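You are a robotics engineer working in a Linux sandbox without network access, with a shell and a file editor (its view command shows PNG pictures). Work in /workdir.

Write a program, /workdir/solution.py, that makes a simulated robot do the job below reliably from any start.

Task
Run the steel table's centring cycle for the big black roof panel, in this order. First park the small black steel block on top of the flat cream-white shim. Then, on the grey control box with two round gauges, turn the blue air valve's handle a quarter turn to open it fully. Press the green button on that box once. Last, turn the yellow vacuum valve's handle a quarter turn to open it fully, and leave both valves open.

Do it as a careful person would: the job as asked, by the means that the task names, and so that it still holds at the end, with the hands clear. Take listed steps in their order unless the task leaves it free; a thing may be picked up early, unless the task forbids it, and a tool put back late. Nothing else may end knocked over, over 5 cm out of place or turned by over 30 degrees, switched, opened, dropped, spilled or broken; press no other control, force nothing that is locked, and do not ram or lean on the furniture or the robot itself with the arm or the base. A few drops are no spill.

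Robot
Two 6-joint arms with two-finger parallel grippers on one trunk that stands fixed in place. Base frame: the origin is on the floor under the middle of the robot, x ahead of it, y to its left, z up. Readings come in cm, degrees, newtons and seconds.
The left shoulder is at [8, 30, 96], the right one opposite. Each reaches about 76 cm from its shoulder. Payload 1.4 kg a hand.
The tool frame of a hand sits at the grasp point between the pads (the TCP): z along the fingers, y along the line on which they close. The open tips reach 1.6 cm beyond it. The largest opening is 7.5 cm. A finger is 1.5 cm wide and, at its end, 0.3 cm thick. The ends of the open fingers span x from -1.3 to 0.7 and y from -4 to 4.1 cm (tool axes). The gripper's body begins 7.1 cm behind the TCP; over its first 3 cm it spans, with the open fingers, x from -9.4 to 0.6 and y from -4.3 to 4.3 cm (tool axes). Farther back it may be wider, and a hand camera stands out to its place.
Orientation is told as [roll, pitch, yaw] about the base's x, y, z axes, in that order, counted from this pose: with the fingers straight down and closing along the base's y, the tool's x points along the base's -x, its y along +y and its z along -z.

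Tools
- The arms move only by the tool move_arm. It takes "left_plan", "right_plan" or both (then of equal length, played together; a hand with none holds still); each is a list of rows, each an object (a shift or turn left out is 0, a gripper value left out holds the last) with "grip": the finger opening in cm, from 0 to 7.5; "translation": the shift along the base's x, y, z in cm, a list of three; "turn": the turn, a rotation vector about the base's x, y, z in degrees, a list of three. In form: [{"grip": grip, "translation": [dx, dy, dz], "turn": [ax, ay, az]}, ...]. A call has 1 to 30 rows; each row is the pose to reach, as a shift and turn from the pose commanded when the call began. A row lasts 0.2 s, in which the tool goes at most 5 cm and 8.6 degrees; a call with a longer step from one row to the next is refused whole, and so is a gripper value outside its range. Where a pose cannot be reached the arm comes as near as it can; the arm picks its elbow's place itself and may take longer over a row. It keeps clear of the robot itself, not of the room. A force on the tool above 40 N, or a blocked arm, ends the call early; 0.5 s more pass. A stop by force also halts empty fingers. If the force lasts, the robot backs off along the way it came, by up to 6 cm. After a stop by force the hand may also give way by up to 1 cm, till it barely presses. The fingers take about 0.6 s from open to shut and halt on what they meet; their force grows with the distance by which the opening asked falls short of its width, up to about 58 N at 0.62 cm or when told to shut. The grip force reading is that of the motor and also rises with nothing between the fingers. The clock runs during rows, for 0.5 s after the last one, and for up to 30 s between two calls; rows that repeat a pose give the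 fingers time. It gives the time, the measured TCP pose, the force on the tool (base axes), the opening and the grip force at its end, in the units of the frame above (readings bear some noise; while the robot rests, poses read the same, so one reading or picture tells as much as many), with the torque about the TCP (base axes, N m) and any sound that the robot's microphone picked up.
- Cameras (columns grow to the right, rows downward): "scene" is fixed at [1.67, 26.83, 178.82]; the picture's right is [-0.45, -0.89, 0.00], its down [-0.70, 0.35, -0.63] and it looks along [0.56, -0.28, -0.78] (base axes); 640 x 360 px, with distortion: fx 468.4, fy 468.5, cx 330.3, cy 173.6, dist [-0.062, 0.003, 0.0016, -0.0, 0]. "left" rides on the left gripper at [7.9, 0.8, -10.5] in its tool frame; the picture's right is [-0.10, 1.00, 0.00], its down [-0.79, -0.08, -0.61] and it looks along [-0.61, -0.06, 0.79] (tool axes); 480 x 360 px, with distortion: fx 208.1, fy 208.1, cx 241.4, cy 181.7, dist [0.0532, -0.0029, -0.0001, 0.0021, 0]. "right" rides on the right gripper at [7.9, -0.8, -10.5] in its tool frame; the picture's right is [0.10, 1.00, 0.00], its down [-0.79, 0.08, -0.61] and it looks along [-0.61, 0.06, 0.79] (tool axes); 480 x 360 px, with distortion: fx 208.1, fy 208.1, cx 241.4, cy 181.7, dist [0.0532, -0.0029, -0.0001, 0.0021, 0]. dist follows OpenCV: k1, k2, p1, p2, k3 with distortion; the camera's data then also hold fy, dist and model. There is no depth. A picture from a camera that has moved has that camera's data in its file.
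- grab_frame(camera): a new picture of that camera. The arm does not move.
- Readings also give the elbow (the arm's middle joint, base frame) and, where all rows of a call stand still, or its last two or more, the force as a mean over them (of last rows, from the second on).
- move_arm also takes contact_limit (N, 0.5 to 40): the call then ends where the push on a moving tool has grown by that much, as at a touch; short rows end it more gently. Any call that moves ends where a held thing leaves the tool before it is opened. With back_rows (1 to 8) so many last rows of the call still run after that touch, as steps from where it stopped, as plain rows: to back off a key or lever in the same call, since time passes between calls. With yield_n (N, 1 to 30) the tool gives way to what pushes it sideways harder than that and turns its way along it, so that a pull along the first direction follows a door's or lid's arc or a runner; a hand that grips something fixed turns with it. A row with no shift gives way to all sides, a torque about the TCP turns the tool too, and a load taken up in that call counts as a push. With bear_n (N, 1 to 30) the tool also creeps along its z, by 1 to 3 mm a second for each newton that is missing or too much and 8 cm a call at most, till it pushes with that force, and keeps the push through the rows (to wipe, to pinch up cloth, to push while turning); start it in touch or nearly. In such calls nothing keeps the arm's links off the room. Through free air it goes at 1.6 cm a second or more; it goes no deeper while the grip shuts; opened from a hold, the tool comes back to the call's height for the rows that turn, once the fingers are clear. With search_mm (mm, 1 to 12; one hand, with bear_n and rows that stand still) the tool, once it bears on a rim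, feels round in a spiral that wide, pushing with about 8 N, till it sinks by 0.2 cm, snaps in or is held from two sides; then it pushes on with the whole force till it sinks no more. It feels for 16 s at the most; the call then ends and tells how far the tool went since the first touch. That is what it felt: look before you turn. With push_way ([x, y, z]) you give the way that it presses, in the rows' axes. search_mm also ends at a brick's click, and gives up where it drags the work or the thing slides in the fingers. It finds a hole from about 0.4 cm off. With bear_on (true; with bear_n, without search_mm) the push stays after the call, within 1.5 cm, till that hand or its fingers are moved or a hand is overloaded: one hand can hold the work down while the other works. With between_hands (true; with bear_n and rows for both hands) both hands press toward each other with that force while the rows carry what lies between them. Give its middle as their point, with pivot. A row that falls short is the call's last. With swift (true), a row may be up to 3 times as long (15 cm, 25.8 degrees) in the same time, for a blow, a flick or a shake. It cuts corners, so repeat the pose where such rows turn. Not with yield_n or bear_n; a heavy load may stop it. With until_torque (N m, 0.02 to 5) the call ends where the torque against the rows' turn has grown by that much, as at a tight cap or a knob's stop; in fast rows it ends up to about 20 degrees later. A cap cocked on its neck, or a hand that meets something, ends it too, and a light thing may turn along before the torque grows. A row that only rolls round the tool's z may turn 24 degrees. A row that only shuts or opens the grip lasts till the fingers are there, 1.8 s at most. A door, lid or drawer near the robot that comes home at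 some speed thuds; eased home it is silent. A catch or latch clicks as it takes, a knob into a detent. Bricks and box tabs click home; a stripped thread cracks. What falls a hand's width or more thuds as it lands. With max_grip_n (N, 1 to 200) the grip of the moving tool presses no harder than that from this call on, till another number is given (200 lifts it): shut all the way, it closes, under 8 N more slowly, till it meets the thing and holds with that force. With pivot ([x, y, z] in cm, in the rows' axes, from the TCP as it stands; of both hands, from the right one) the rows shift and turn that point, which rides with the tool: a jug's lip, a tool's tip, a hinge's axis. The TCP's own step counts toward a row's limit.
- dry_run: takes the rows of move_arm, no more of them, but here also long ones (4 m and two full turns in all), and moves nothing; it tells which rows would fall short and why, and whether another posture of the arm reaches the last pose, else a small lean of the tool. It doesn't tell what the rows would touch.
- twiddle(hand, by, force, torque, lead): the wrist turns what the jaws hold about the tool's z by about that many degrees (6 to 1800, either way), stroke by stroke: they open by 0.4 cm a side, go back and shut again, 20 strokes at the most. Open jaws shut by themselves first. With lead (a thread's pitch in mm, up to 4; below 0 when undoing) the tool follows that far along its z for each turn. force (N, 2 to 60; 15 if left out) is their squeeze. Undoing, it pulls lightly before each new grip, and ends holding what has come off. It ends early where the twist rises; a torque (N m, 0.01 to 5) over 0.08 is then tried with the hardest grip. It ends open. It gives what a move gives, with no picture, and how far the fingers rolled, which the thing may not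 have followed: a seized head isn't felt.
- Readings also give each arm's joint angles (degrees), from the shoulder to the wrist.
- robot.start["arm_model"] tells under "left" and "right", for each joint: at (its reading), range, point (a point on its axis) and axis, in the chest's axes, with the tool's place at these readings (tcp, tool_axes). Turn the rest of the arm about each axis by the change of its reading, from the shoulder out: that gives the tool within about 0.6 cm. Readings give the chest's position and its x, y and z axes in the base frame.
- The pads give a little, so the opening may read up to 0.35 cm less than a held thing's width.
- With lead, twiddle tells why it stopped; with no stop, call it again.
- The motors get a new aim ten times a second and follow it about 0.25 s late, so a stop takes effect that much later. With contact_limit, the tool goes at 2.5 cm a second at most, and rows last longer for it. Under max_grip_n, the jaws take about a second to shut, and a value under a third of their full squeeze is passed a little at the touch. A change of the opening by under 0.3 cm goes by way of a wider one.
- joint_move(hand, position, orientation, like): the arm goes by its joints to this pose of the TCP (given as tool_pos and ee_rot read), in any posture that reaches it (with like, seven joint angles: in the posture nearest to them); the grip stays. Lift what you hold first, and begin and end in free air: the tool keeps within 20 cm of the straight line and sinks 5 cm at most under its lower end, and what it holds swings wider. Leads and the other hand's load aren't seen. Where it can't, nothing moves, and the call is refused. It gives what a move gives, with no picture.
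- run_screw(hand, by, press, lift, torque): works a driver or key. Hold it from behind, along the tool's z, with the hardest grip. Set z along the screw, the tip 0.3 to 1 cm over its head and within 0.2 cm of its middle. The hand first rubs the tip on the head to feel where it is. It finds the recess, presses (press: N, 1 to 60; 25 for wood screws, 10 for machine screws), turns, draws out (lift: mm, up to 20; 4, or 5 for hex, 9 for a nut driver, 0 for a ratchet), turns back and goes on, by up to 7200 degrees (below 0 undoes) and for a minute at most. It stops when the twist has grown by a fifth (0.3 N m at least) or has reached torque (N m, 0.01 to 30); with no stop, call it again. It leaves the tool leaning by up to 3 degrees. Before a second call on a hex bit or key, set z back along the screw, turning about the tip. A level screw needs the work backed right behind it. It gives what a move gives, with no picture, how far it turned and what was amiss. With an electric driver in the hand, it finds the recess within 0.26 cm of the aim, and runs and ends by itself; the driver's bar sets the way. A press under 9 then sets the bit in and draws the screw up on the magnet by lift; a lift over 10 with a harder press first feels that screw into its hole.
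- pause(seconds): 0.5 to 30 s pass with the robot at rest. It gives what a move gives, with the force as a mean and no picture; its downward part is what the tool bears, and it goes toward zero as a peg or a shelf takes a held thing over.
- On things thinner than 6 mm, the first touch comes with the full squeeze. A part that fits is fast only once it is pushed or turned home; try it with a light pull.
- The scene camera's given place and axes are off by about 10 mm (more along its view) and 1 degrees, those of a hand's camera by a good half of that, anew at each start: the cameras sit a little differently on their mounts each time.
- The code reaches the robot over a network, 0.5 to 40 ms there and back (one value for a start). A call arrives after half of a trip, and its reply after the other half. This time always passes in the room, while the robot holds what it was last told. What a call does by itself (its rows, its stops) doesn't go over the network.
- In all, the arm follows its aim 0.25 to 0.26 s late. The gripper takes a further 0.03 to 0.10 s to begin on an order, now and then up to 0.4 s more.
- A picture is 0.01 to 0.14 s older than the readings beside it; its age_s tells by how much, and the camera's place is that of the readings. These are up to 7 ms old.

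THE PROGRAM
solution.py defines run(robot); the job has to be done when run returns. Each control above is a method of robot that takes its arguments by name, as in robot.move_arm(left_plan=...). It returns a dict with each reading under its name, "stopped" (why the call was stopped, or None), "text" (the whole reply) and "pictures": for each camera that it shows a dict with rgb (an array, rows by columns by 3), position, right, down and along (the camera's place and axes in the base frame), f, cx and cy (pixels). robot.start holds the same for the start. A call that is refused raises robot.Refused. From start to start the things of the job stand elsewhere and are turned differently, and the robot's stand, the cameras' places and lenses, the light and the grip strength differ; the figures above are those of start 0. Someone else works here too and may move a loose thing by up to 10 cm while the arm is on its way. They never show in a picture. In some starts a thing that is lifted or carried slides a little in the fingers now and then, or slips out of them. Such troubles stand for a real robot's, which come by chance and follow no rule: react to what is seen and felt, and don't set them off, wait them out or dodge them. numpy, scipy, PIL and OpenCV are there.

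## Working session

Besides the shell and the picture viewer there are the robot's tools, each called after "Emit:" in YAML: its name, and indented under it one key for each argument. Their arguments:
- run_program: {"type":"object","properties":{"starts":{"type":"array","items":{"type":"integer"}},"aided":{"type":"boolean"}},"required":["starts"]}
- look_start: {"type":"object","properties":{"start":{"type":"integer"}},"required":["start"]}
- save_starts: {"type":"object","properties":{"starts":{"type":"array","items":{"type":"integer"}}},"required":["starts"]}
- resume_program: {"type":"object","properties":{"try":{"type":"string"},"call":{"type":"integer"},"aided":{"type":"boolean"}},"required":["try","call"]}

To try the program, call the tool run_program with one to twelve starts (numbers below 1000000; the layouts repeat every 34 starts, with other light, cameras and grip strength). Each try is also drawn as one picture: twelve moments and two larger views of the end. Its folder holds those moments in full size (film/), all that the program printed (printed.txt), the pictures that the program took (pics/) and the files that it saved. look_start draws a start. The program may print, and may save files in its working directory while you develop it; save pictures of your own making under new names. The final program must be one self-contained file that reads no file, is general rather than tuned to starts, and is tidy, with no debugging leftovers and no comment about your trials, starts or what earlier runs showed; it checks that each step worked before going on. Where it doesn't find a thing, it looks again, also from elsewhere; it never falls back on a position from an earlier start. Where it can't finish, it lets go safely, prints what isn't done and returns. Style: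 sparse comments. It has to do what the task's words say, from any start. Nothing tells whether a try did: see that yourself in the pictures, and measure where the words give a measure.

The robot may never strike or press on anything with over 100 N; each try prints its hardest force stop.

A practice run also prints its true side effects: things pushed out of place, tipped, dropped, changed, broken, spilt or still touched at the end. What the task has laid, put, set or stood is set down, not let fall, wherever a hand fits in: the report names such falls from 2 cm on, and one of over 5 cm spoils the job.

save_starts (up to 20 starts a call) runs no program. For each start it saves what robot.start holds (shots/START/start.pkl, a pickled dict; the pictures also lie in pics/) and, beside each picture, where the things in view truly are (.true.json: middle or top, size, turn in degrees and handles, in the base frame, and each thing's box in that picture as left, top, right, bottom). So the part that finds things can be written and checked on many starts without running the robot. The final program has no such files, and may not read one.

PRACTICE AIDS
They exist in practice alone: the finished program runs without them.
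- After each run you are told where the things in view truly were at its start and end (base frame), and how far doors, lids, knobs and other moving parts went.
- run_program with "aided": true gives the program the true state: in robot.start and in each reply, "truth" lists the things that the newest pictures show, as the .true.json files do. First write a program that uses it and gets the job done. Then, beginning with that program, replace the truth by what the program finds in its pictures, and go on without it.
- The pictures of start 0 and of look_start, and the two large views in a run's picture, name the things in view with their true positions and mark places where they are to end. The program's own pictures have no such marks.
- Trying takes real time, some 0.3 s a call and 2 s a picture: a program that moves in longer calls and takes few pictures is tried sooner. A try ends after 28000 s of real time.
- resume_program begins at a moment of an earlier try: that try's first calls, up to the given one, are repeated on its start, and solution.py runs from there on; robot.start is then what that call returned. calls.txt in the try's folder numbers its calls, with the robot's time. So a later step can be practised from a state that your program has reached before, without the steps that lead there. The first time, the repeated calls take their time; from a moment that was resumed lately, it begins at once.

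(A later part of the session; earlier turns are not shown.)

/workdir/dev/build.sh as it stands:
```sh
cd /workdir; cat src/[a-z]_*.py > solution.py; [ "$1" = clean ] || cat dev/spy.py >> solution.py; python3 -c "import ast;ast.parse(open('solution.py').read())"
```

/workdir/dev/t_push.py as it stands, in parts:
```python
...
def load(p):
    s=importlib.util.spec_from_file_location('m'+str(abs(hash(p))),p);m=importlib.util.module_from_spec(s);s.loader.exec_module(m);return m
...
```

```bash
cd /workdir && cat > solution.py <<'E'
import numpy as np
def run(robot):
    side='left' if robot.start['left_opening']<1 else 'right'
    st={'z':0}
    def mv(dz,n=1):
        r=robot.move_arm(**{side+'_plan':[{'translation':[0,0,float(dz*(k+1)/n)]} for k in range(n)]})
        st['z']+=dz
        t=[x['now'] for x in r['truth'] if 'green' in x['name']][0]
        return t,f"{st['z']:.1f}:{t*10:.1f}"+'*'*(r.get('heard') or '').count('click')
    mv(-1.2,4)
    for back in (0.35,0.27,0.2,0.12,0.02):
        s=[]
        for i in range(30):
            t,x=mv(-0.12);s.append(x)
            if t>0.385: break
        print('down',' '.join(s));s=[]
        for i in range(30):
            t,x=mv(0.12);s.append(x)
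            if t<back: break
        print('up',' '.join(s))
E
```

```text
(no output)
```

Emit:
resume_program:
  try: "021_start269"
  call: 55
  aided: true

```text
start 269: the program ran to its end; ended at 194 s after 75 calls; force stops 0; side effects: centre key is still touched; picture: runs/024_start269/film.png
truly, at the start (base frame, cm): setting block middle [46.2, -39.1, 91.2], turned -133.0 degrees; nylon shim middle [52.9, -42.3, 90.4], turned -49.0 degrees; air valve middle [65.2, -17.8, 98.7], turned to 0.0 degrees (shut 0.0, open 90.0); green centre button middle [59.8, -10.3, 96.9], slid to -0.0 (shut 0.0, open 0.4); vacuum valve middle [58.4, -24.5, 98.7], turned to 0.0 degrees (shut 0.0, open 90.0); centring pusher middle [40.6, -72.1, 94.3], slid to 0.0 (shut 0.0, open 4.5); brass air union middle [57.2, -54.3, 90.9], turned -45.0 degrees
truly, at the end (base frame, cm): setting block middle [52.7, -42.7, 92.0], turned -68.0 degrees; nylon shim middle [52.9, -42.2, 90.4], turned -49.0 degrees; air valve middle [65.2, -20.4, 98.7], turned to 90.0 degrees (shut 0.0, open 90.0); green centre button middle [59.8, -10.3, 96.8], slid to 0.01 (shut 0.0, open 0.4); vacuum valve middle [58.4, -24.5, 98.7], turned to 0.0 degrees (shut 0.0, open 90.0); red release button middle [56.2, -13.8, 96.9], slid to -0.0 (shut 0.0, open 0.4); white feed button middle [52.7, -17.3, 96.9], slid to -0.0 (shut 0.0, open 0.4); brass air union middle [57.2, -54.3, 90.9], turned -45.0 degrees
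truly, parts that move: air valve turns from 0 (shut) to 90 (open) degrees: 0 at the start, 0 to 90 on the way, 90 at the end; green centre button slides from 0 (shut) to 4 (open) mm: -0 at the start, -0 to 4 on the way, 0.1 at the end; vacuum valve turns from 0 (shut) to 90 (open) degrees: 0 at the start, 0 to 0 on the way, 0 at the end; centring pusher slides from 0 (shut) to 45 (open) mm: 0 at the start, 0 to 0 on the way, 0 at the end; red release button slides from 0 (shut) to 4 (open) mm: -0 at the start, -0 to -0 on the way, -0 at the end; white feed button slides from 0 (shut) to 4 (open) mm: -0 at the start, -0 to -0 on the way, -0 at the end
down -1.3:1.4 -1.4:-0.0 -1.6:0.1 -1.7:1.1 -1.8:1.5 -1.9:1.6 -2.0:2.3 -2.2:2.9* -2.3:2.8 -2.4:3.0 -2.5:2.6 -2.6:2.5 -2.8:2.8 -2.9:2.9 -3.0:3.8 -3.1:4.0
up -3.0:3.7 -2.9:3.7 -2.8:3.5 -2.6:3.4
down -2.8:3.4 -2.9:3.3 -3.0:3.3 -3.1:3.9
up -3.0:3.9 -2.9:3.8 -2.8:3.8 -2.6:3.5 -2.5:2.5
down -2.6:2.5 -2.8:2.7 -2.9:2.7 -3.0:3.2 -3.1:3.4 -3.2:4.0
up -3.1:4.0 -3.0:3.9 -2.9:3.8 -2.8:2.7 -2.6:2.0 -2.5:2.0 -2.4:0.7
down -2.5:0.6 -2.6:0.6 -2.8:0.6 -2.9:1.3 -3.0:1.3 -3.1:1.7 -3.2:3.8* -3.4:4.0
up -3.2:4.0 -3.1:3.9 -3.0:3.9 -2.9:3.8 -2.8:2.5 -2.6:2.5 -2.5:2.2 -2.4:0.2
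down -2.5:0.2 -2.6:0.2 -2.8:0.3 -2.9:0.8 -3.0:1.8 -3.1:2.7* -3.2:3.2 -3.4:4.0
up -3.2:4.0 -3.1:4.0 -3.0:3.6 -2.9:3.1 -2.8:2.3 -2.6:1.5 -2.5:0.5 -2.4:0.1
```

```bash
cd /workdir && cat > dev/x_press.py <<'E'
import numpy as np
def run(robot):
    rng=np.random.default_rng(1)
    side='left' if robot.start['left_opening']<1 else 'right'
    p0=np.array(robot.start[side+'_tool_pos']);H=1.55 if side=='left' else 1.9
    st={'aim':np.array([0,0,H]),'r':robot.start}
    def go(goal,shares):
        d=np.array(goal)-st['aim']
        r=robot.move_arm(**{side+'_plan':[{'translation':(d*s).tolist()} for s in shares]})
        st['aim']=np.array(goal,float);st['r']=r
        if r['stopped']: st['aim']=np.array(r[side+'_tool_pos'])-p0+[0,0,H-.58];st['stop']=1
        return (r.get('heard') or '').count('click')
    def cos(n,dw=0): return (1-np.cos(np.pi*np.minimum(np.arange(1,n+dw+1)/n,1)))/2
    def lin(n): return np.arange(1,n+1)/n
    def stroke(depth,pace,xy):
        return go([*xy,-depth],lin(int(round((st['aim'][2]+depth)/pace))))
    P={'old':lambda xy:go([*xy,-2.2],cos(9,1)),
       'lin.35':lambda xy:stroke(3,.35,xy),'lin.55':lambda xy:stroke(3,.55,xy),'lin.8':lambda xy:stroke(3,.8,xy),
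       'touch.8':lambda xy:go([*xy,0.1],cos(5))+stroke(3,.8,xy),'touch1.4':lambda xy:go([*xy,0.1],cos(5))+stroke(3,1.4,xy)}
    out={k:[] for k in P};F={k:[] for k in P}
    for i in range(N):
        for k,f in P.items():
            xy=rng.uniform(-.15,.15,2);st['stop']=0
            go([*xy,H+rng.uniform(-.3,.3)],cos(4));q=np.array(st['r'][side+'_tool_pos'])
            a=f(xy);F[k].append([st['r'][side+'_force'][2],np.linalg.norm((np.array(st['r'][side+'_tool_pos'])-q)[:2])])
            b=go([*xy,3.5],cos(5))
            out[k].append(f'{a}'+(f'+{b}' if b else '')+'!'*st['stop'])
    for k in out: print(k,''.join(out[k]),np.round(np.mean(F[k],0),1),np.round(np.max(F[k],0),1))
N=30
E
cp dev/x_press.py solution.py
```

```text
(no output)
```

Emit:
resume_program:
  try: "021_start269"
  call: 55

```text
start 269: the program ran to its end; ended at 1105 s after 600 calls; force stops 6, the hardest at 40 N; side effects: none; picture: runs/025_start269/film.png
truly, at the start (base frame, cm): setting block middle [46.2, -39.1, 91.2], turned -133.0 degrees; nylon shim middle [52.9, -42.3, 90.4], turned -49.0 degrees; air valve middle [65.2, -17.8, 98.7], turned to 0.0 degrees (shut 0.0, open 90.0); green centre button middle [59.8, -10.3, 96.9], slid to -0.0 (shut 0.0, open 0.4); vacuum valve middle [58.4, -24.5, 98.7], turned to 0.0 degrees (shut 0.0, open 90.0); centring pusher middle [40.6, -72.1, 94.3], slid to 0.0 (shut 0.0, open 4.5); brass air union middle [57.2, -54.3, 90.9], turned -45.0 degrees
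truly, at the end (base frame, cm): setting block middle [52.7, -42.7, 92.0], turned -68.0 degrees; nylon shim middle [52.9, -42.2, 90.4], turned -49.0 degrees; air valve middle [65.2, -20.4, 98.7], turned to 90.0 degrees (shut 0.0, open 90.0); green centre button middle [59.8, -10.3, 96.9], slid to -0.0 (shut 0.0, open 0.4); vacuum valve middle [58.4, -24.5, 98.7], turned to 0.0 degrees (shut 0.0, open 90.0); red release button middle [56.2, -13.8, 96.9], slid to -0.0 (shut 0.0, open 0.4); white feed button middle [52.7, -17.3, 96.9], slid to -0.0 (shut 0.0, open 0.4); brass air union middle [57.2, -54.3, 90.9], turned -45.0 degrees
truly, parts that move: air valve turns from 0 (shut) to 90 (open) degrees: 0 at the start, 0 to 90 on the way, 90 at the end; green centre button slides from 0 (shut) to 4 (open) mm: -0 at the start, -0 to 4 on the way, -0 at the end; vacuum valve turns from 0 (shut) to 90 (open) degrees: 0 at the start, 0 to 0 on the way, 0 at the end; centring pusher slides from 0 (shut) to 45 (open) mm: 0 at the start, 0 to 0 on the way, 0 at the end; red release button slides from 0 (shut) to 4 (open) mm: -0 at the start, -0 to -0 on the way, -0 at the end; white feed button slides from 0 (shut) to 4 (open) mm: -0 at the start, -0 to -0 on the way, -0 at the end
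old 111121111111112211111111121111 [4.4 0.6] [5.8 1. ]
lin.35 111111131212111211211111112111 [5.  0.9] [6.7 1.3]
lin.55 11!1111111111122112111112112111 [4.9 0.9] [8.  1.2]
lin.8 11!1111111211111111111111111111 [4.9 0.8] [6.9 1. ]
touch.8 1!11111111111112221111111111111 [4.9 0.9] [6.3 1.2]
touch1.4 11!111111111111!11!111111+111111111 [4.9 0.8] [7.3 1.1]
```

Emit:
resume_program:
  try: "021_start246"
  call: 60

```text
start 246: the program ran to its end; ended at 1092 s after 600 calls; force stops 11, the hardest at 40 N; side effects: none; picture: runs/026_start246/film.png
truly, at the start (base frame, cm): setting block middle [54.8, 2.6, 91.2], turned -96.0 degrees; nylon shim middle [55.8, 10.0, 90.4], turned 66.0 degrees; air valve middle [63.6, 28.5, 98.7], turned to 0.0 degrees (shut 0.0, open 90.0); green centre button middle [54.5, 30.0, 96.9], slid to -0.0 (shut 0.0, open 0.4); vacuum valve middle [63.6, 19.0, 98.7], turned to 0.0 degrees (shut 0.0, open 90.0); red release button middle [54.5, 25.0, 96.9], slid to -0.0 (shut 0.0, open 0.4); white feed button middle [54.5, 20.0, 96.9], slid to -0.0 (shut 0.0, open 0.4); gauge needle middle [72.4, 29.6, 98.0], turned to 0.0 degrees (shut 0.0, open 270.0); gauge needle middle [72.4, 18.6, 98.0], turned to 0.0 degrees (shut 0.0, open 270.0); brass air union middle [74.5, -3.0, 90.9], turned 0.0 degrees
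truly, at the end (base frame, cm): setting block middle [56.0, 10.1, 92.0], turned -124.0 degrees; nylon shim middle [55.9, 10.1, 90.4], turned 66.0 degrees; air valve middle [65.5, 26.6, 98.7], turned to 90.0 degrees (shut 0.0, open 90.0); green centre button middle [54.5, 30.0, 96.9], slid to -0.0 (shut 0.0, open 0.4); vacuum valve middle [63.6, 19.0, 98.7], turned to 0.0 degrees (shut 0.0, open 90.0); red release button middle [54.5, 25.0, 96.9], slid to -0.0 (shut 0.0, open 0.4); white feed button middle [54.5, 20.0, 96.9], slid to -0.0 (shut 0.0, open 0.4); gauge needle middle [72.7, 28.2, 98.0], turned to 247.5 degrees (shut 0.0, open 270.0); gauge needle middle [72.4, 18.6, 98.0], turned to 0.0 degrees (shut 0.0, open 270.0); brass air union middle [74.5, -3.0, 90.9], turned 0.0 degrees
truly, parts that move: air valve turns from 0 (shut) to 90 (open) degrees: 0 at the start, 0 to 90 on the way, 90 at the end; green centre button slides from 0 (shut) to 4 (open) mm: -0 at the start, -0 to 4 on the way, -0 at the end; vacuum valve turns from 0 (shut) to 90 (open) degrees: 0 at the start, 0 to 0 on the way, 0 at the end; red release button slides from 0 (shut) to 4 (open) mm: -0 at the start, -0 to -0 on the way, -0 at the end; white feed button slides from 0 (shut) to 4 (open) mm: -0 at the start, -0 to -0 on the way, -0 at the end; gauge needle turns from 0 (shut) to 270 (open) degrees: 0 at the start, 0 to 247.5 on the way, 247.5 at the end; gauge needle turns from 0 (shut) to 270 (open) degrees: 0 at the start, 0 to 0 on the way, 0 at the end
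old 111211112111111311211121111111 [4.8 0.6] [8.4 0.9]
lin.35 11111!1121211111122212211111111 [5.7 0.9] [10.9  1.1]
lin.55 11111!1111121111111111111111111 [5.8 0.8] [11.3  1.1]
lin.8 1111!1!1111111111111111221221112 [5.6 0.8] [10.3  1.1]
touch.8 1111!11121111111211111111111111 [5.7 0.8] [12.6  1.1]
touch1.4 1!11!1!111111111!111111111!11111!111 [5.  0.8] [10.3  1. ]
```

```bash
cd /workdir && cat > solution.py <<'E'
import numpy as np
def run(robot):
    side='left' if robot.start['left_opening']<1 else 'right'
    p0=np.array(robot.start[side+'_tool_pos'])
    def show(r):
        t=[x['now'] for x in r['truth'] if 'green' in x['name']][0];p=np.array(r[side+'_tool_pos'])-p0
        return t,f"{t*10:.1f}/{-p[2]*10:.1f}/{p[0]*10:.0f}"+'*'*(r.get('heard') or '').count('click')
    def mv(dz,n=1,**g):
        return show(robot.move_arm(**{side+'_plan':[{'translation':[0,0,float(dz*(k+1)/n)],**g} for k in range(n)]}))
    for grip in (0,0.3):
        mv(0,4,grip=grip);z=-1.2;s=[mv(-1.2,4)[1]];held=0
        for i in range(25):
            t,x=mv(-0.15);s.append(x);z-=.15
            if t>0.1 and not held:
                held=1;s.append('['+' '.join(show(robot.pause(seconds=0.5))[1] for _ in range(6))+']')
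            if t>0.39 or z<-3.8: break
        print(grip,'travel/tcp down/tcp x (mm):',' '.join(s))
        mv(-z+1.5,8);mv(-1.5,4)
E
```

```text
(no output)
```

Emit:
resume_program:
  try: "021_start246"
  call: 60
  aided: true

```text
start 246: the program ran to its end; ended at 174 s after 32 calls; force stops 0; side effects: none; picture: runs/027_start246/film.png
truly, at the start (base frame, cm): setting block middle [54.8, 2.6, 91.2], turned -96.0 degrees; nylon shim middle [55.8, 10.0, 90.4], turned 66.0 degrees; air valve middle [63.6, 28.5, 98.7], turned to 0.0 degrees (shut 0.0, open 90.0); green centre button middle [54.5, 30.0, 96.9], slid to -0.0 (shut 0.0, open 0.4); vacuum valve middle [63.6, 19.0, 98.7], turned to 0.0 degrees (shut 0.0, open 90.0); red release button middle [54.5, 25.0, 96.9], slid to -0.0 (shut 0.0, open 0.4); white feed button middle [54.5, 20.0, 96.9], slid to -0.0 (shut 0.0, open 0.4); gauge needle middle [72.4, 29.6, 98.0], turned to 0.0 degrees (shut 0.0, open 270.0); gauge needle middle [72.4, 18.6, 98.0], turned to 0.0 degrees (shut 0.0, open 270.0); brass air union middle [74.5, -3.0, 90.9], turned 0.0 degrees
truly, at the end (base frame, cm): setting block middle [56.0, 10.1, 92.0], turned -124.0 degrees; nylon shim middle [55.9, 10.1, 90.4], turned 66.0 degrees; air valve middle [65.5, 26.6, 98.7], turned to 90.0 degrees (shut 0.0, open 90.0); green centre button middle [54.5, 30.0, 96.9], slid to -0.0 (shut 0.0, open 0.4); vacuum valve middle [63.6, 19.0, 98.7], turned to 0.0 degrees (shut 0.0, open 90.0); red release button middle [54.5, 25.0, 96.9], slid to -0.0 (shut 0.0, open 0.4); white feed button middle [54.5, 20.0, 96.9], slid to -0.0 (shut 0.0, open 0.4); gauge needle middle [72.7, 28.2, 98.0], turned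 to 247.5 degrees (shut 0.0, open 270.0); gauge needle middle [72.4, 18.6, 98.0], turned to 0.0 degrees (shut 0.0, open 270.0); brass air union middle [74.5, -3.0, 90.9], turned 0.0 degrees
truly, parts that move: air valve turns from 0 (shut) to 90 (open) degrees: 0 at the start, 0 to 90 on the way, 90 at the end; green centre button slides from 0 (shut) to 4 (open) mm: -0 at the start, -0 to 4 on the way, -0 at the end; vacuum valve turns from 0 (shut) to 90 (open) degrees: 0 at the start, 0 to 0 on the way, 0 at the end; red release button slides from 0 (shut) to 4 (open) mm: -0 at the start, -0 to -0 on the way, -0 at the end; white feed button slides from 0 (shut) to 4 (open) mm: -0 at the start, -0 to -0 on the way, -0 at the end; gauge needle turns from 0 (shut) to 270 (open) degrees: 0 at the start, 0 to 247.5 on the way, 247.5 at the end; gauge needle turns from 0 (shut) to 270 (open) degrees: 0 at the start, 0 to 0 on the way, 0 at the end
0 travel/tcp down/tcp x (mm): 1.5/9.0/-0 0.7/8.3/-0 1.6/9.2/-0 [1.6/9.1/-0 1.5/9.1/-0 1.5/9.1/-0 1.5/9.0/-0 1.4/9.0/-0 1.4/9.0/-0] 1.9/9.3/-0 2.0/9.7/-0 2.9/10.7/-0* 3.5/11.3/-0 4.0/11.9/-0
0.3 travel/tcp down/tcp x (mm): 1.6/9.4/0 1.6/9.3/0 [1.6/9.2/0 1.5/9.2/0 1.5/9.2/0 1.5/9.1/0 1.4/9.1/0 1.4/9.1/-0] 1.7/9.5/0 2.4/10.3/0* 3.5/11.2/0 4.0/11.7/0
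```

```bash
cd /workdir && python3 - <<'E'
s=open('dev/x_press.py').read()
i=s.index("    P={'old'");j=s.index("    out={k:")
s=s[:i]+'''    B=0.95 if side=='left' else 1.3
    def two(xy,first,grip=None):
        a=go([*xy,-B],first);b=stroke(3,.35,xy);return f'{a}{b if b else ""}' if not b else f'({a}{b})'
    def setgrip(g):
        if st.get('g',0)!=g: st['r']=robot.move_arm(**{side+'_plan':[{'grip':g}]});st['g']=g
        return ''
    P={'cos':lambda xy:setgrip(0)+two(xy,cos(7)),'slow':lambda xy:two(xy,lin(22)),'open':lambda xy:setgrip(.4)+two(xy,cos(7))}
'''+s[j:]
s=s.replace('N=30','N=40')
open('solution.py','w').write(s)
E
```

```text
(no output)
```

Emit:
resume_program:
  try: "021_start246"
  call: 60

```text
start 246: the program ran to its end; ended at 1117 s after 559 calls; force stops 8, the hardest at 40 N; side effects: none; picture: runs/028_start246/film.png
truly, at the start (base frame, cm): setting block middle [54.8, 2.6, 91.2], turned -96.0 degrees; nylon shim middle [55.8, 10.0, 90.4], turned 66.0 degrees; air valve middle [63.6, 28.5, 98.7], turned to 0.0 degrees (shut 0.0, open 90.0); green centre button middle [54.5, 30.0, 96.9], slid to -0.0 (shut 0.0, open 0.4); vacuum valve middle [63.6, 19.0, 98.7], turned to 0.0 degrees (shut 0.0, open 90.0); red release button middle [54.5, 25.0, 96.9], slid to -0.0 (shut 0.0, open 0.4); white feed button middle [54.5, 20.0, 96.9], slid to -0.0 (shut 0.0, open 0.4); gauge needle middle [72.4, 29.6, 98.0], turned to 0.0 degrees (shut 0.0, open 270.0); gauge needle middle [72.4, 18.6, 98.0], turned to 0.0 degrees (shut 0.0, open 270.0); brass air union middle [74.5, -3.0, 90.9], turned 0.0 degrees
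truly, at the end (base frame, cm): setting block middle [56.0, 10.1, 92.0], turned -124.0 degrees; nylon shim middle [55.9, 10.1, 90.4], turned 66.0 degrees; air valve middle [65.5, 26.6, 98.7], turned to 90.0 degrees (shut 0.0, open 90.0); green centre button middle [54.5, 30.0, 96.9], slid to -0.0 (shut 0.0, open 0.4); vacuum valve middle [63.6, 19.0, 98.7], turned to 0.0 degrees (shut 0.0, open 90.0); red release button middle [54.5, 25.0, 96.9], slid to -0.0 (shut 0.0, open 0.4); white feed button middle [54.5, 20.0, 96.9], slid to -0.0 (shut 0.0, open 0.4); gauge needle middle [72.7, 28.2, 98.0], turned to 247.5 degrees (shut 0.0, open 270.0); gauge needle middle [72.4, 18.6, 98.0], turned to 0.0 degrees (shut 0.0, open 270.0); brass air union middle [74.5, -3.0, 90.9], turned 0.0 degrees
truly, parts that move: air valve turns from 0 (shut) to 90 (open) degrees: 0 at the start, 0 to 90 on the way, 90 at the end; green centre button slides from 0 (shut) to 4 (open) mm: -0 at the start, -0 to 4 on the way, -0 at the end; vacuum valve turns from 0 (shut) to 90 (open) degrees: 0 at the start, 0 to 0 on the way, 0 at the end; red release button slides from 0 (shut) to 4 (open) mm: -0 at the start, -0 to -0 on the way, -0 at the end; white feed button slides from 0 (shut) to 4 (open) mm: -0 at the start, -0 to -0 on the way, -0 at the end; gauge needle turns from 0 (shut) to 270 (open) degrees: 0 at the start, 0 to 247.5 on the way, 247.5 at the end; gauge needle turns from 0 (shut) to 270 (open) degrees: 0 at the start, 0 to 0 on the way, 0 at the end
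cos 2111112111111!1111!2(01)(01)(01)(01)(01)(11)(11)(01)(01)(01)(01)(01)11(01)(01)(01)(01)(01)(01)(01)(01) [6.7 0.7] [10.9  1.3]
slow 11111111111111!11!1!2!(01)(01)(01)(01)(01)(01)(01)(01)(01)(01)(01)(02)(02)(01)(02)(01)(01)(02)(01)(01)(01)(01) [6.6 0.7] [11.2  1.3]
open 1111111111111111!(01)(01)(01)(01)(01)(02)(01)(01)(01)(02)(11)(01)1(01)(01)(01)(01)!(02)(01)(02)(01)(01)(01)(01) [6.6 0.7] [11.   1.3]
```

```bash
cd /workdir && cat > solution.py <<'E'
import numpy as np
def run(robot):
    side='left' if robot.start['left_opening']<1 else 'right'
    def mv(dz,n=1):
        r=robot.move_arm(**{side+'_plan':[{'translation':[0,0,float(dz*(k+1)/n)]} for k in range(n)]})
        return [x['now'] for x in r['truth'] if 'green' in x['name']][0]*10,(r.get('heard') or '').count('click')
    mv(-1.2,8);res=[];first=[]
    low=0
    for back in [2.3,2.1,1.9,1.7,1.5,1.3,1.1,0.9]*3:
        c=0
        for i in range(60):
            t,k=mv(-0.06);c+=k;low=min(low,t)
            if k: first.append(t)
            if t>3.0: break
        res.append((round(low,1),c))
        for i in range(60):
            t,k=mv(0.06)
            if t<back: break
        low=t
    print('lowest travel before, clicks:',sorted(res));print('travel at click',np.round(sorted(first),1))
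    mv(4,8)
E
```

```text
(no output)
```

Emit:
resume_program:
  try: "021_start246"
  call: 60
  aided: true

```text
start 246: the program ran to its end; ended at 508 s after 511 calls; force stops 0; side effects: none; picture: runs/029_start246/film.png
truly, at the start (base frame, cm): setting block middle [54.8, 2.6, 91.2], turned -96.0 degrees; nylon shim middle [55.8, 10.0, 90.4], turned 66.0 degrees; air valve middle [63.6, 28.5, 98.7], turned to 0.0 degrees (shut 0.0, open 90.0); green centre button middle [54.5, 30.0, 96.9], slid to -0.0 (shut 0.0, open 0.4); vacuum valve middle [63.6, 19.0, 98.7], turned to 0.0 degrees (shut 0.0, open 90.0); red release button middle [54.5, 25.0, 96.9], slid to -0.0 (shut 0.0, open 0.4); white feed button middle [54.5, 20.0, 96.9], slid to -0.0 (shut 0.0, open 0.4); gauge needle middle [72.4, 29.6, 98.0], turned to 0.0 degrees (shut 0.0, open 270.0); gauge needle middle [72.4, 18.6, 98.0], turned to 0.0 degrees (shut 0.0, open 270.0); brass air union middle [74.5, -3.0, 90.9], turned 0.0 degrees
truly, at the end (base frame, cm): setting block middle [56.0, 10.1, 92.0], turned -124.0 degrees; nylon shim middle [55.9, 10.1, 90.4], turned 66.0 degrees; air valve middle [65.5, 26.6, 98.7], turned to 90.0 degrees (shut 0.0, open 90.0); green centre button middle [54.5, 30.0, 96.9], slid to -0.0 (shut 0.0, open 0.4); vacuum valve middle [63.6, 19.0, 98.7], turned to 0.0 degrees (shut 0.0, open 90.0); red release button middle [54.5, 25.0, 96.9], slid to -0.0 (shut 0.0, open 0.4); white feed button middle [54.5, 20.0, 96.9], slid to -0.0 (shut 0.0, open 0.4); gauge needle middle [72.7, 28.2, 98.0], turned to 247.5 degrees (shut 0.0, open 270.0); gauge needle middle [72.4, 18.6, 98.0], turned to 0.0 degrees (shut 0.0, open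 270.0); brass air union middle [74.5, -3.0, 90.9], turned 0.0 degrees
truly, parts that move: air valve turns from 0 (shut) to 90 (open) degrees: 0 at the start, 0 to 90 on the way, 90 at the end; green centre button slides from 0 (shut) to 4 (open) mm: -0 at the start, -0 to 3.9 on the way, -0 at the end; vacuum valve turns from 0 (shut) to 90 (open) degrees: 0 at the start, 0 to 0 on the way, 0 at the end; red release button slides from 0 (shut) to 4 (open) mm: -0 at the start, -0 to -0 on the way, -0 at the end; white feed button slides from 0 (shut) to 4 (open) mm: -0 at the start, -0 to -0 on the way, -0 at the end; gauge needle turns from 0 (shut) to 270 (open) degrees: 0 at the start, 0 to 247.5 on the way, 247.5 at the end; gauge needle turns from 0 (shut) to 270 (open) degrees: 0 at the start, 0 to 0 on the way, 0 at the end
lowest travel before, clicks: [(0, 1), (-0.0, 1), (-0.0, 1), (0.2, 1), (0.5, 1), (0.6, 1), (0.6, 1), (0.9, 1), (0.9, 1), (1.0, 1), (1.0, 1), (1.1, 1), (1.2, 0), (1.3, 0), (1.3, 0), (1.3, 0), (1.4, 0), (1.4, 0), (1.5, 0), (1.6, 0), (1.7, 0), (1.8, 0), (2.0, 0), (2.1, 0)]
travel at click [2.5 2.5 2.6 2.6 2.7 2.7 2.7 2.7 2.8 2.8 3.  3.8]
```

```bash
cd /workdir && cat > dev/x_head.py <<'E'
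import numpy as np
from scipy.spatial.transform import Rotation as R
class X:
    def __init__(s,robot):
        s.robot=robot;s.side='left' if robot.start['left_opening']<1 else 'right';s.r=robot.start
        s.p0,s.R0=s.pos(),s.rot();s.top=s.p0-[0,0,.76 if s.side=='left' else 1.1]
        s.aim=s.p0+[0,0,.58];d=s.p0-[6,30 if s.side=='left' else -30,0];d[2]=0;s.out=d/np.linalg.norm(d);s.ax=np.cross([0,0,1],s.out)
        s.A=R.from_rotvec(np.radians(-.9)*s.ax)*s.R0;s.A0=s.A;s.rng=np.random.default_rng(2);s.stops=[];s.mark=''
    def pos(s): return np.array(s.r[s.side+'_tool_pos'])
    def rot(s): return R.from_euler('xyz',s.r[s.side+'_ee_rot'],degrees=True)
    def go(s,p,shares,pitch=0,tag='',grip=None,**kw):
        A=R.from_rotvec(np.radians(pitch)*s.ax)*s.A0;d=p-s.aim;t=np.degrees((A*s.A.inv()).as_rotvec())
        s.r=s.robot.move_arm(**{s.side+'_plan':[{'translation':(d*k).tolist(),'turn':(t*k).tolist(),**({} if grip is None else {'grip':grip})} for k in shares]},**kw)
        s.aim,s.A=np.array(p,float),A
        if s.r['stopped'] or kw:
            s.aim,s.A=s.pos(),s.rot();s.lost=True
            if s.r['stopped'] and not kw: s.mark='!';s.stops.append((tag,s.r['stopped'],s.r[s.side+'_force'],(s.pos()-s.top).round(1).tolist()))
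        return (s.r.get('heard') or '').count('click')
    def home(s,pitch=0):
        s.xy=np.r_[s.rng.uniform(-.15,.15,2),0];h=1.55+s.rng.uniform(-.3,.3)
        s.go(s.top+s.xy+[0,0,h],cos(5),pitch)
        if getattr(s,'lost',False):
            for _ in range(2):
                s.aim=s.pos()+[0,0,.58];s.A=R.from_rotvec(np.radians(-.9)*s.ax)*s.rot()
                s.go(s.top+[0,0,3.5],cos(5));s.go(s.top+s.xy+[0,0,h],cos(5),pitch)
            s.lost=False
        s.mark='';s.q=s.pos()
    def at(s,depth): return s.top+s.xy-[0,0,depth]
    def n(s,depth,pace): return lin(max(int(round((s.aim[2]-s.top[2]+depth)/pace)),1))
    def test(s,P,N):
        out={k:[] for k in P};F={k:[] for k in P}
        for i in range(N):
            for k,(pitch,f) in P.items():
                s.home(pitch);a=f();F[k].append([s.top[2]-s.pos()[2],(s.pos()-s.q)@s.out])
                b=s.go(s.top+[0,0,3.5],cos(5),tag='up');out[k].append(f'{a}'+(f'+{b}' if b else '')+s.mark)
        for k in out: print(k,''.join(out[k]),'sink,creep',np.round(np.mean(F[k],0),2),np.round(np.std(F[k],0),2))
        for x in s.stops[:3]: print(x)
def cos(n,dw=0): return (1-np.cos(np.pi*np.minimum(np.arange(1,n+dw+1)/n,1)))/2
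def lin(n): return np.arange(1,n+1)/n
E
cat dev/x_head.py - > solution.py <<'E'
def run(robot):
    x=X(robot);D=1.7
    x.test({'straight':(0,lambda:x.go(x.at(D),x.n(D,.35),0,'st')),
      'swing':(-1.5,lambda:x.go(x.at(D),x.n(D,.35),2.2,'sw')),
      'overswing':(-4,lambda:x.go(x.at(D),x.n(D,.35),4,'osw')),
      'slow':(0,lambda:x.go(x.at(D),lin(30),0,'slow')),
      'jab':(0,lambda:x.go(x.at(-.5),cos(4))+x.go(x.at(D),lin(2),0,'jab')),
      'swingjab':(-1.5,lambda:x.go(x.at(-.5),cos(4),-.3)+x.go(x.at(D),lin(2),2.2,'sjab'))},40)
E
```

```text
(no output)
```

Emit:
resume_program:
  try: "021_start246"
  call: 60

```text
start 246: the program ran to its end; ended at 1605 s after 804 calls; force stops 1, the hardest at 40 N; side effects: none; picture: runs/030_start246/film.png
truly, at the start (base frame, cm): setting block middle [54.8, 2.6, 91.2], turned -96.0 degrees; nylon shim middle [55.8, 10.0, 90.4], turned 66.0 degrees; air valve middle [63.6, 28.5, 98.7], turned to 0.0 degrees (shut 0.0, open 90.0); green centre button middle [54.5, 30.0, 96.9], slid to -0.0 (shut 0.0, open 0.4); vacuum valve middle [63.6, 19.0, 98.7], turned to 0.0 degrees (shut 0.0, open 90.0); red release button middle [54.5, 25.0, 96.9], slid to -0.0 (shut 0.0, open 0.4); white feed button middle [54.5, 20.0, 96.9], slid to -0.0 (shut 0.0, open 0.4); gauge needle middle [72.4, 29.6, 98.0], turned to 0.0 degrees (shut 0.0, open 270.0); gauge needle middle [72.4, 18.6, 98.0], turned to 0.0 degrees (shut 0.0, open 270.0); brass air union middle [74.5, -3.0, 90.9], turned 0.0 degrees
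truly, at the end (base frame, cm): setting block middle [56.0, 10.1, 92.0], turned -124.0 degrees; nylon shim middle [55.9, 10.1, 90.4], turned 66.0 degrees; air valve middle [65.5, 26.6, 98.7], turned to 90.0 degrees (shut 0.0, open 90.0); green centre button middle [54.5, 30.0, 96.9], slid to -0.0 (shut 0.0, open 0.4); vacuum valve middle [63.6, 19.0, 98.7], turned to 0.0 degrees (shut 0.0, open 90.0); red release button middle [54.5, 25.0, 96.9], slid to -0.0 (shut 0.0, open 0.4); white feed button middle [54.5, 20.0, 96.9], slid to -0.0 (shut 0.0, open 0.4); gauge needle middle [72.7, 28.2, 98.0], turned to 247.5 degrees (shut 0.0, open 270.0); gauge needle middle [72.4, 18.6, 98.0], turned to 0.0 degrees (shut 0.0, open 270.0); brass air union middle [74.5, -3.0, 90.9], turned 0.0 degrees
truly, parts that move: air valve turns from 0 (shut) to 90 (open) degrees: 0 at the start, 0 to 90 on the way, 90 at the end; green centre button slides from 0 (shut) to 4 (open) mm: -0 at the start, -0 to 4 on the way, -0 at the end; vacuum valve turns from 0 (shut) to 90 (open) degrees: 0 at the start, 0 to 0 on the way, 0 at the end; red release button slides from 0 (shut) to 4 (open) mm: -0 at the start, -0 to -0 on the way, -0 at the end; white feed button slides from 0 (shut) to 4 (open) mm: -0 at the start, -0 to -0 on the way, -0 at the end; gauge needle turns from 0 (shut) to 270 (open) degrees: 0 at the start, 0 to 247.5 on the way, 247.5 at the end; gauge needle turns from 0 (shut) to 270 (open) degrees: 0 at the start, 0 to 0 on the way, 0 at the end
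straight 1111111112111111111111111111111111111111 sink,creep [0.49 0.04] [0.01 0.04]
swing 1111111111111111111111111111111111111111 sink,creep [ 0.44 -0.  ] [0.03 0.04]
overswing 1111111111111111111211111111111111111111 sink,creep [ 0.44 -0.05] [0.02 0.04]
slow 1111111111111111111111111111111111111111 sink,creep [ 0.49 -0.  ] [0.01 0.04]
jab 111111111111111111111111111111!1111111111 sink,creep [0.47 0.07] [0.05 0.06]
swingjab 1111111111111111111111111111111111111111 sink,creep [ 0.42 -0.01] [0.05 0.05]
('jab', 'stopped in row 2 (left hand): the force on the tool passed its limit at 40 N (the readings are from after the stop); the commanded pose is now the measured one', [-2.0, 0.3, -0.3], [0.2, 0.2, -0.2])
```

```bash
cd /workdir && cat dev/x_head.py - > solution.py <<'E'
def run(robot):
    x=X(robot);D=1.7
    def off(a,b,f):
        x.xy=x.xy+a*x.out+b*x.ax;x.go(x.at(-3),cos(3));x.go(x.at(-1.55),cos(4));x.q=x.pos();return f()
    st=lambda:x.go(x.at(D),x.n(D,.35),0,'st')
    x.test({'cur':(0,lambda:x.go(x.at(1.6),cos(8,2),0,'cur')),
      'deep':(0,lambda:x.go(x.at(3),x.n(3,.35),0,'deep')),
      'far':(0,lambda:off(.55,0,st)),'near':(0,lambda:off(-.4,0,st)),'side':(0,lambda:off(0,.5,st)),
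      'swing':(-1.5,lambda:x.go(x.at(D),x.n(D,.35),2.2,'sw')),
      'slowswing':(-1.5,lambda:x.go(x.at(D),lin(30),2.2,'ssw'))},40)
E
```

```text
(no output)
```

Emit:
resume_program:
  try: "021_start246"
  call: 60

```text
start 246: the program ran to its end; ended at 2141 s after 1080 calls; force stops 0; side effects: none; picture: runs/031_start246/film.png
truly, at the start (base frame, cm): setting block middle [54.8, 2.6, 91.2], turned -96.0 degrees; nylon shim middle [55.8, 10.0, 90.4], turned 66.0 degrees; air valve middle [63.6, 28.5, 98.7], turned to 0.0 degrees (shut 0.0, open 90.0); green centre button middle [54.5, 30.0, 96.9], slid to -0.0 (shut 0.0, open 0.4); vacuum valve middle [63.6, 19.0, 98.7], turned to 0.0 degrees (shut 0.0, open 90.0); red release button middle [54.5, 25.0, 96.9], slid to -0.0 (shut 0.0, open 0.4); white feed button middle [54.5, 20.0, 96.9], slid to -0.0 (shut 0.0, open 0.4); gauge needle middle [72.4, 29.6, 98.0], turned to 0.0 degrees (shut 0.0, open 270.0); gauge needle middle [72.4, 18.6, 98.0], turned to 0.0 degrees (shut 0.0, open 270.0); brass air union middle [74.5, -3.0, 90.9], turned 0.0 degrees
truly, at the end (base frame, cm): setting block middle [56.0, 10.1, 92.0], turned -124.0 degrees; nylon shim middle [55.9, 10.1, 90.4], turned 66.0 degrees; air valve middle [65.5, 26.6, 98.7], turned to 90.0 degrees (shut 0.0, open 90.0); green centre button middle [54.5, 30.0, 96.9], slid to -0.0 (shut 0.0, open 0.4); vacuum valve middle [63.6, 19.0, 98.7], turned to 0.0 degrees (shut 0.0, open 90.0); red release button middle [54.5, 25.0, 96.9], slid to -0.0 (shut 0.0, open 0.4); white feed button middle [54.5, 20.0, 96.9], slid to -0.0 (shut 0.0, open 0.4); gauge needle middle [72.7, 28.2, 98.0], turned to 247.5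 degrees (shut 0.0, open 270.0); gauge needle middle [72.4, 18.6, 98.0], turned to 0.0 degrees (shut 0.0, open 270.0); brass air union middle [74.5, -3.0, 90.9], turned 0.0 degrees
truly, parts that move: air valve turns from 0 (shut) to 90 (open) degrees: 0 at the start, 0 to 90 on the way, 90 at the end; green centre button slides from 0 (shut) to 4 (open) mm: -0 at the start, -0 to 4 on the way, -0 at the end; vacuum valve turns from 0 (shut) to 90 (open) degrees: 0 at the start, 0 to 0 on the way, 0 at the end; red release button slides from 0 (shut) to 4 (open) mm: -0 at the start, -0 to -0 on the way, -0 at the end; white feed button slides from 0 (shut) to 4 (open) mm: -0 at the start, -0 to -0 on the way, -0 at the end; gauge needle turns from 0 (shut) to 270 (open) degrees: 0 at the start, 0 to 247.5 on the way, 247.5 at the end; gauge needle turns from 0 (shut) to 270 (open) degrees: 0 at the start, 0 to 0 on the way, 0 at the end
cur 1111112111111111111111111111121111111111 sink,creep [0.48 0.03] [0.01 0.05]
deep 1111111111111111111111111111111111111111 sink,creep [0.57 0.08] [0.01 0.05]
far 1111111211111111111111111111111111111111 sink,creep [0.48 0.06] [0.01 0.04]
near 1111111211111111111111111111111111111211 sink,creep [0.49 0.02] [0.01 0.03]
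side 1111111211111111111111111112111111111111 sink,creep [0.49 0.04] [0.01 0.04]
swing 1111111111111111111111111111111111111111 sink,creep [0.42 0.  ] [0.03 0.05]
slowswing 1111111111111111111111111111111111111111 sink,creep [ 0.43 -0.05] [0.04 0.04]
```

Emit:
resume_program:
  try: "021_start269"
  call: 55

```text
start 269: the program ran to its end; ended at 2259 s after 1156 calls; force stops 19, the hardest at 40 N; side effects: none; picture: runs/032_start269/film.png
truly, at the start (base frame, cm): setting block middle [46.2, -39.1, 91.2], turned -133.0 degrees; nylon shim middle [52.9, -42.3, 90.4], turned -49.0 degrees; air valve middle [65.2, -17.8, 98.7], turned to 0.0 degrees (shut 0.0, open 90.0); green centre button middle [59.8, -10.3, 96.9], slid to -0.0 (shut 0.0, open 0.4); vacuum valve middle [58.4, -24.5, 98.7], turned to 0.0 degrees (shut 0.0, open 90.0); centring pusher middle [40.6, -72.1, 94.3], slid to 0.0 (shut 0.0, open 4.5); brass air union middle [57.2, -54.3, 90.9], turned -45.0 degrees
truly, at the end (base frame, cm): setting block middle [52.7, -42.7, 92.0], turned -68.0 degrees; nylon shim middle [52.9, -42.2, 90.4], turned -49.0 degrees; air valve middle [65.2, -20.4, 98.7], turned to 90.0 degrees (shut 0.0, open 90.0); green centre button middle [59.8, -10.3, 96.9], slid to -0.0 (shut 0.0, open 0.4); vacuum valve middle [58.4, -24.5, 98.7], turned to 0.0 degrees (shut 0.0, open 90.0); red release button middle [56.2, -13.8, 96.9], slid to -0.0 (shut 0.0, open 0.4); white feed button middle [52.7, -17.3, 96.9], slid to -0.0 (shut 0.0, open 0.4)
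truly, parts that move: air valve turns from 0 (shut) to 90 (open) degrees: 0 at the start, 0 to 90 on the way, 90 at the end; green centre button slides from 0 (shut) to 4 (open) mm: -0 at the start, -0 to 4 on the way, -0 at the end; vacuum valve turns from 0 (shut) to 90 (open) degrees: 0 at the start, 0 to 0 on the way, 0 at the end; centring pusher slides from 0 (shut) to 45 (open) mm: 0 at the start, 0 to 0 on the way, 0 at the end; white feed button slides from 0 (shut) to 4 (open) mm: -0 at the start, -0 to -0 on the way, -0 at the end; red release button slides from 0 (shut) to 4 (open) mm: -0 at the start, -0 to -0 on the way, -0 at the end
cur 1111111111121!11131111111111121111111!1121 sink,creep [0.19 0.61] [0.1  0.12]
deep 1!211!111111!11!21211!11121121!1!11!1!111!2!1!1!12111! sink,creep [0.13 1.09] [0.27 0.19]
far 21121!11112211111111111111+1111221111412113 sink,creep [0.28 0.8 ] [0.18 0.26]
near 1222231211213!122222221321221112211121111 sink,creep [0.22 0.59] [0.07 0.09]
side 11111211111111!11111111111121111111111111 sink,creep [0.22 0.69] [0.07 0.12]
swing 1111111111112221111111211121111111111111 sink,creep [0.23 0.14] [0.05 0.07]
slowswing 1111111111111112111111212111111111111111 sink,creep [0.22 0.15] [0.06 0.07]
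('deep', 'stopped in row 13 (right hand): the force on the tool passed its limit at 40 N (the readings are from after the stop); the commanded pose is now the measured one', [-0.2, 0.3, -0.5], [0.9, 0.4, 0.3])
('deep', 'stopped in row 13 (right hand): the force on the tool passed its limit at 40 N (the readings are from after the stop); the commanded pose is now the measured one', [0.3, 1.1, 0.8], [1.1, 0.2, 0.2])
('st', 'stopped in row 8 (right hand): the force on the tool passed its limit at 40 N (the readings are from after the stop); the commanded pose is now the measured one', [-0.6, 1.0, 0.8], [1.0, 0.7, 0.2])
```

```bash
cd /workdir && cat >> dev/x_head.py <<'E'
def variant(x,a=0,b=0,da=0,db=0,tilt=0,sw=3.7,pace=.35,D=1.7,grip=None,touch=False):
    def f():
        p0=-tilt-sw*.4
        x.xy=x.xy+(a-1.45*np.radians(tilt))*x.out+b*x.ax;x.go(x.at(-3),cos(4),p0,grip=grip);x.go(x.at(-1.55),cos(4),p0);x.q=x.pos();c=0
        if touch: c=x.go(x.at(-.6),cos(4),p0+.3*sw)
        return c+x.go(x.at(D)+da*x.out+db*x.ax,x.n(D,pace),p0+sw)
    return 0,f
E
sed -i 's/b=s.go(s.top+\[0,0,3.5\],cos(5),tag=.up.);/b=s.go(s.pos()+[0,0,3.8],cos(5),np.degrees((s.A*s.A0.inv()).as_rotvec())@s.ax,tag="up");s.go(s.top+[0,0,3.5],cos(5),grip=0);/; s/s.stops\[:3\]/s.stops[:0]/' dev/x_head.py
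cat dev/x_head.py - > solution.py <<'E'
def run(robot):
    x=X(robot);V=lambda **k:variant(x,**k)
    x.test({'back':V(a=.3,da=-.9,sw=0),'backswing':V(a=.4,da=-.6),'steep':V(tilt=-10),'flat':V(tilt=15),'left':V(b=.5),'right':V(b=-.5),
      'nearsw':V(a=-.4),'farsw':V(a=.55),'one':V(b=2.2,grip=4),'jab':V(touch=True,pace=1.1),'drag':V(b=-.4,db=.8)},24)
E
```

```text
(no output)
```

Emit:
resume_program:
  try: "021_start269"
  call: 55

```text
start 269: the program ran to its end; ended at 2772 s after 1684 calls; force stops 16, the hardest at 40 N; side effects: none; picture: runs/033_start269/film.png
truly, at the start (base frame, cm): setting block middle [46.2, -39.1, 91.2], turned -133.0 degrees; nylon shim middle [52.9, -42.3, 90.4], turned -49.0 degrees; air valve middle [65.2, -17.8, 98.7], turned to 0.0 degrees (shut 0.0, open 90.0); green centre button middle [59.8, -10.3, 96.9], slid to -0.0 (shut 0.0, open 0.4); vacuum valve middle [58.4, -24.5, 98.7], turned to 0.0 degrees (shut 0.0, open 90.0); centring pusher middle [40.6, -72.1, 94.3], slid to 0.0 (shut 0.0, open 4.5); brass air union middle [57.2, -54.3, 90.9], turned -45.0 degrees
truly, at the end (base frame, cm): setting block middle [52.7, -42.7, 92.0], turned -68.0 degrees; nylon shim middle [52.9, -42.2, 90.4], turned -49.0 degrees; air valve middle [65.2, -20.4, 98.7], turned to 90.0 degrees (shut 0.0, open 90.0); green centre button middle [59.8, -10.3, 96.9], slid to -0.0 (shut 0.0, open 0.4); vacuum valve middle [58.4, -24.5, 98.7], turned to 0.0 degrees (shut 0.0, open 90.0); red release button middle [56.2, -13.8, 96.9], slid to -0.0 (shut 0.0, open 0.4); white feed button middle [52.7, -17.3, 96.9], slid to -0.0 (shut 0.0, open 0.4)
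truly, parts that move: air valve turns from 0 (shut) to 90 (open) degrees: 0 at the start, 0 to 90 on the way, 90 at the end; green centre button slides from 0 (shut) to 4 (open) mm: -0 at the start, -0 to 4 on the way, -0 at the end; vacuum valve turns from 0 (shut) to 90 (open) degrees: 0 at the start, 0 to 0 on the way, 0 at the end; centring pusher slides from 0 (shut) to 45 (open) mm: 0 at the start, 0 to 0 on the way, 0 at the end; red release button slides from 0 (shut) to 4 (open) mm: -0 at the start, -0 to -0 on the way, -0 at the end; white feed button slides from 0 (shut) to 4 (open) mm: -0 at the start, -0 to -0 on the way, -0 at the end
back 11110!02111121!110111!21111 sink,creep [0.21 0.03] [0.28 0.24]
backswing 011110111111111010111100 sink,creep [ 0.28 -0.02] [0.17 0.11]
steep 1111201211121210!21111100 sink,creep [0.26 0.06] [0.15 0.04]
flat 120211!0!2100!11!011120!02121 sink,creep [0.4 0.6] [0.3  0.21]
left 000!0+10110!0!01010+10+1100+1102000 sink,creep [0.26 0.31] [0.17 0.16]
right 00!100121201010020+10100+1000! sink,creep [0.27 0.25] [0.12 0.1 ]
nearsw 0110+1011110!10100200101+1011 sink,creep [0.28 0.23] [0.1  0.12]
farsw 1!2100111111110011210!20+111 sink,creep [0.25 0.37] [0.13 0.23]
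one 121001211110100100110001 sink,creep [0.61 0.1 ] [0.43 0.08]
jab 111001111110200100111002 sink,creep [0.33 0.14] [0.21 0.1 ]
drag 11100111111010+1!0120+1120!002 sink,creep [0.3  0.17] [0.22 0.11]
```

```bash
cd /workdir && cp solution.py dev/x_last.py && sh dev/build.sh clean && wc -l solution.py && sed -n '/def press_button/,/did not click/p' src/f_job.py && python3 - <<'E'
import sys;sys.path[:0]=['dev']
import pickle,numpy as np,glob
from scipy.spatial.transform import Rotation as R
for f in sorted(glob.glob('runs/02[01]_*/log.pkl')):
    L,S=pickle.load(open(f,'rb'))
    for k,l in enumerate(L):
        if l[2].get('heard'):
            side=list(l[1])[0][:-5];r=l[2]
            fit=[e for e in S if e[0]=='fit_box' and e[1]<k][-1][5]
            ax=R.from_rotvec(np.radians(fit[1])).as_matrix()@R.from_euler('xyz',r[side+'_ee_rot'],degrees=True).as_matrix()@np.diag([-1.,1,-1])
            prev=[x for x in L[:k] if x[0]=='move_arm'][-1][2]
            print(f[5:17],side[0],'tilt %.0f'%np.degrees(np.arccos(-ax[2,2])),'creep',(np.array(r[side+'_tool_pos'])-prev[side+'_tool_pos']).round(2),'J',r[side+'_joint angles'],r['heard'])
E
```

```text
1289 solution.py
    def press_button(self):
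        arm = self.box_arm()
        heading = arm.way_to(arm.box.outer(GREEN_BUTTON))

        def at(rise, tilt):
            # A little short of the middle, as the tips creep outward under load.
            spot = arm.box.outer(GREEN_BUTTON) - 0.25 * towards(heading)
            return Stance(spot + rise * UP - hand_axes(heading, tilt) @ TIP, heading, tilt)

        tilt = min(range(25, 51, 5), key=lambda tilt: reach_cost(arm, at(3, tilt)) + 0.02 * tilt)
        for _ in range(3):
            arm.travel(arm.above(at(0, tilt), 3.5), 0)
            self.sight_box(arm)
            arm.shift_to(at(1.2, tilt), pace=0.8)
            self.sight_box(arm)
            arm.settle(np.r_[at(0, tilt).tcp[:2], arm.tcp[2]], 0.2, 1, 1)
            arm.sounds = ""
            for depth in (1.6, 2.3, 3.0):
                if "click" not in arm.sounds:
                    arm.move(np.r_[arm.aim[:2], at(-depth, tilt).tcp[2]], pace=0.6, dwell=2)
            arm.go(arm.above(at(0, tilt), 4), pace=1.5)
            if "click" in arm.sounds:
                self.robot.pause(seconds=CENTRING_TIME)
                return
        raise Trouble("the green button did not click")
020_start205 l tilt 26 creep [-0.1   0.01 -1.  ] J [7.0, 17.3, 0.0, 84.1, 47.3, 90.8, 0.1] click
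020_start209 l tilt 27 creep [ 0.03 -0.02 -1.28] J [6.1, 21.7, 0.0, 79.2, 52.8, 89.8, 1.5] click
020_start214 l tilt 32 creep [ 0.02  0.08 -1.47] J [-0.2, 24.3, 0.0, 76.5, 44.0, 90.0, -1.1] click
020_start220 l tilt 27 creep [ 0.04  0.06 -1.49] J [6.3, 20.4, 0.0, 80.8, 51.2, 90.3, 2.5] click
020_start226 l tilt 27 creep [-0.07  0.04 -1.19] J [-6.7, 23.1, 0.0, 77.3, 54.7, 89.1, -0.6] click
020_start232 r tilt 54 creep [ 0.59  0.24 -1.21] J [19.9, 34.5, 0.0, 73.4, 22.0, 88.7, -6.1] click
020_start234 l tilt 32 creep [ 0.1  -0.01 -1.35] J [5.4, 27.0, 0.0, 73.1, 46.9, 89.1, -0.2] click
020_start235 r tilt 48 creep [ 0.56  0.24 -1.16] J [19.8, 32.7, 0.0, 72.3, 24.2, 88.6, 1.6] click
021_start246 l tilt 32 creep [ 0.01  0.03 -1.23] J [-0.3, 27.9, 0.0, 71.9, 49.4, 89.6, 2.3] click, click
021_start264 l tilt 26 creep [ 0.05  0.   -1.43] J [0.6, 6.2, 0.0, 97.8, 46.2, 91.5, -1.2] click
021_start266 r tilt 52 creep [ 0.3   0.05 -0.89] J [19.7, 33.2, 0.0, 74.9, 22.6, 89.0, -5.3] click
021_start268 l tilt 31 creep [-0.08  0.06 -1.46] J [5.9, 26.3, 0.0, 73.8, 47.3, 90.1, 0.9] click
021_start269 r tilt 48 creep [ 0.45  0.21 -1.4 ] J [19.9, 32.1, 0.0, 73.0, 24.4, 88.6, 1.2] click, click
021_start300 r tilt 53 creep [ 0.68  0.26 -1.5 ] J [19.8, 34.1, 0.0, 74.1, 22.0, 89.4, -4.4] click
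021_start302 l tilt 32 creep [-0.02  0.07 -1.28] J [5.9, 26.1, 0.0, 74.4, 46.6, 89.9, 0.7] click
021_start303 r tilt 49 creep [ 0.49  0.17 -1.23] J [19.8, 31.7, 0.0, 73.9, 23.3, 89.1, 1.6] click
```

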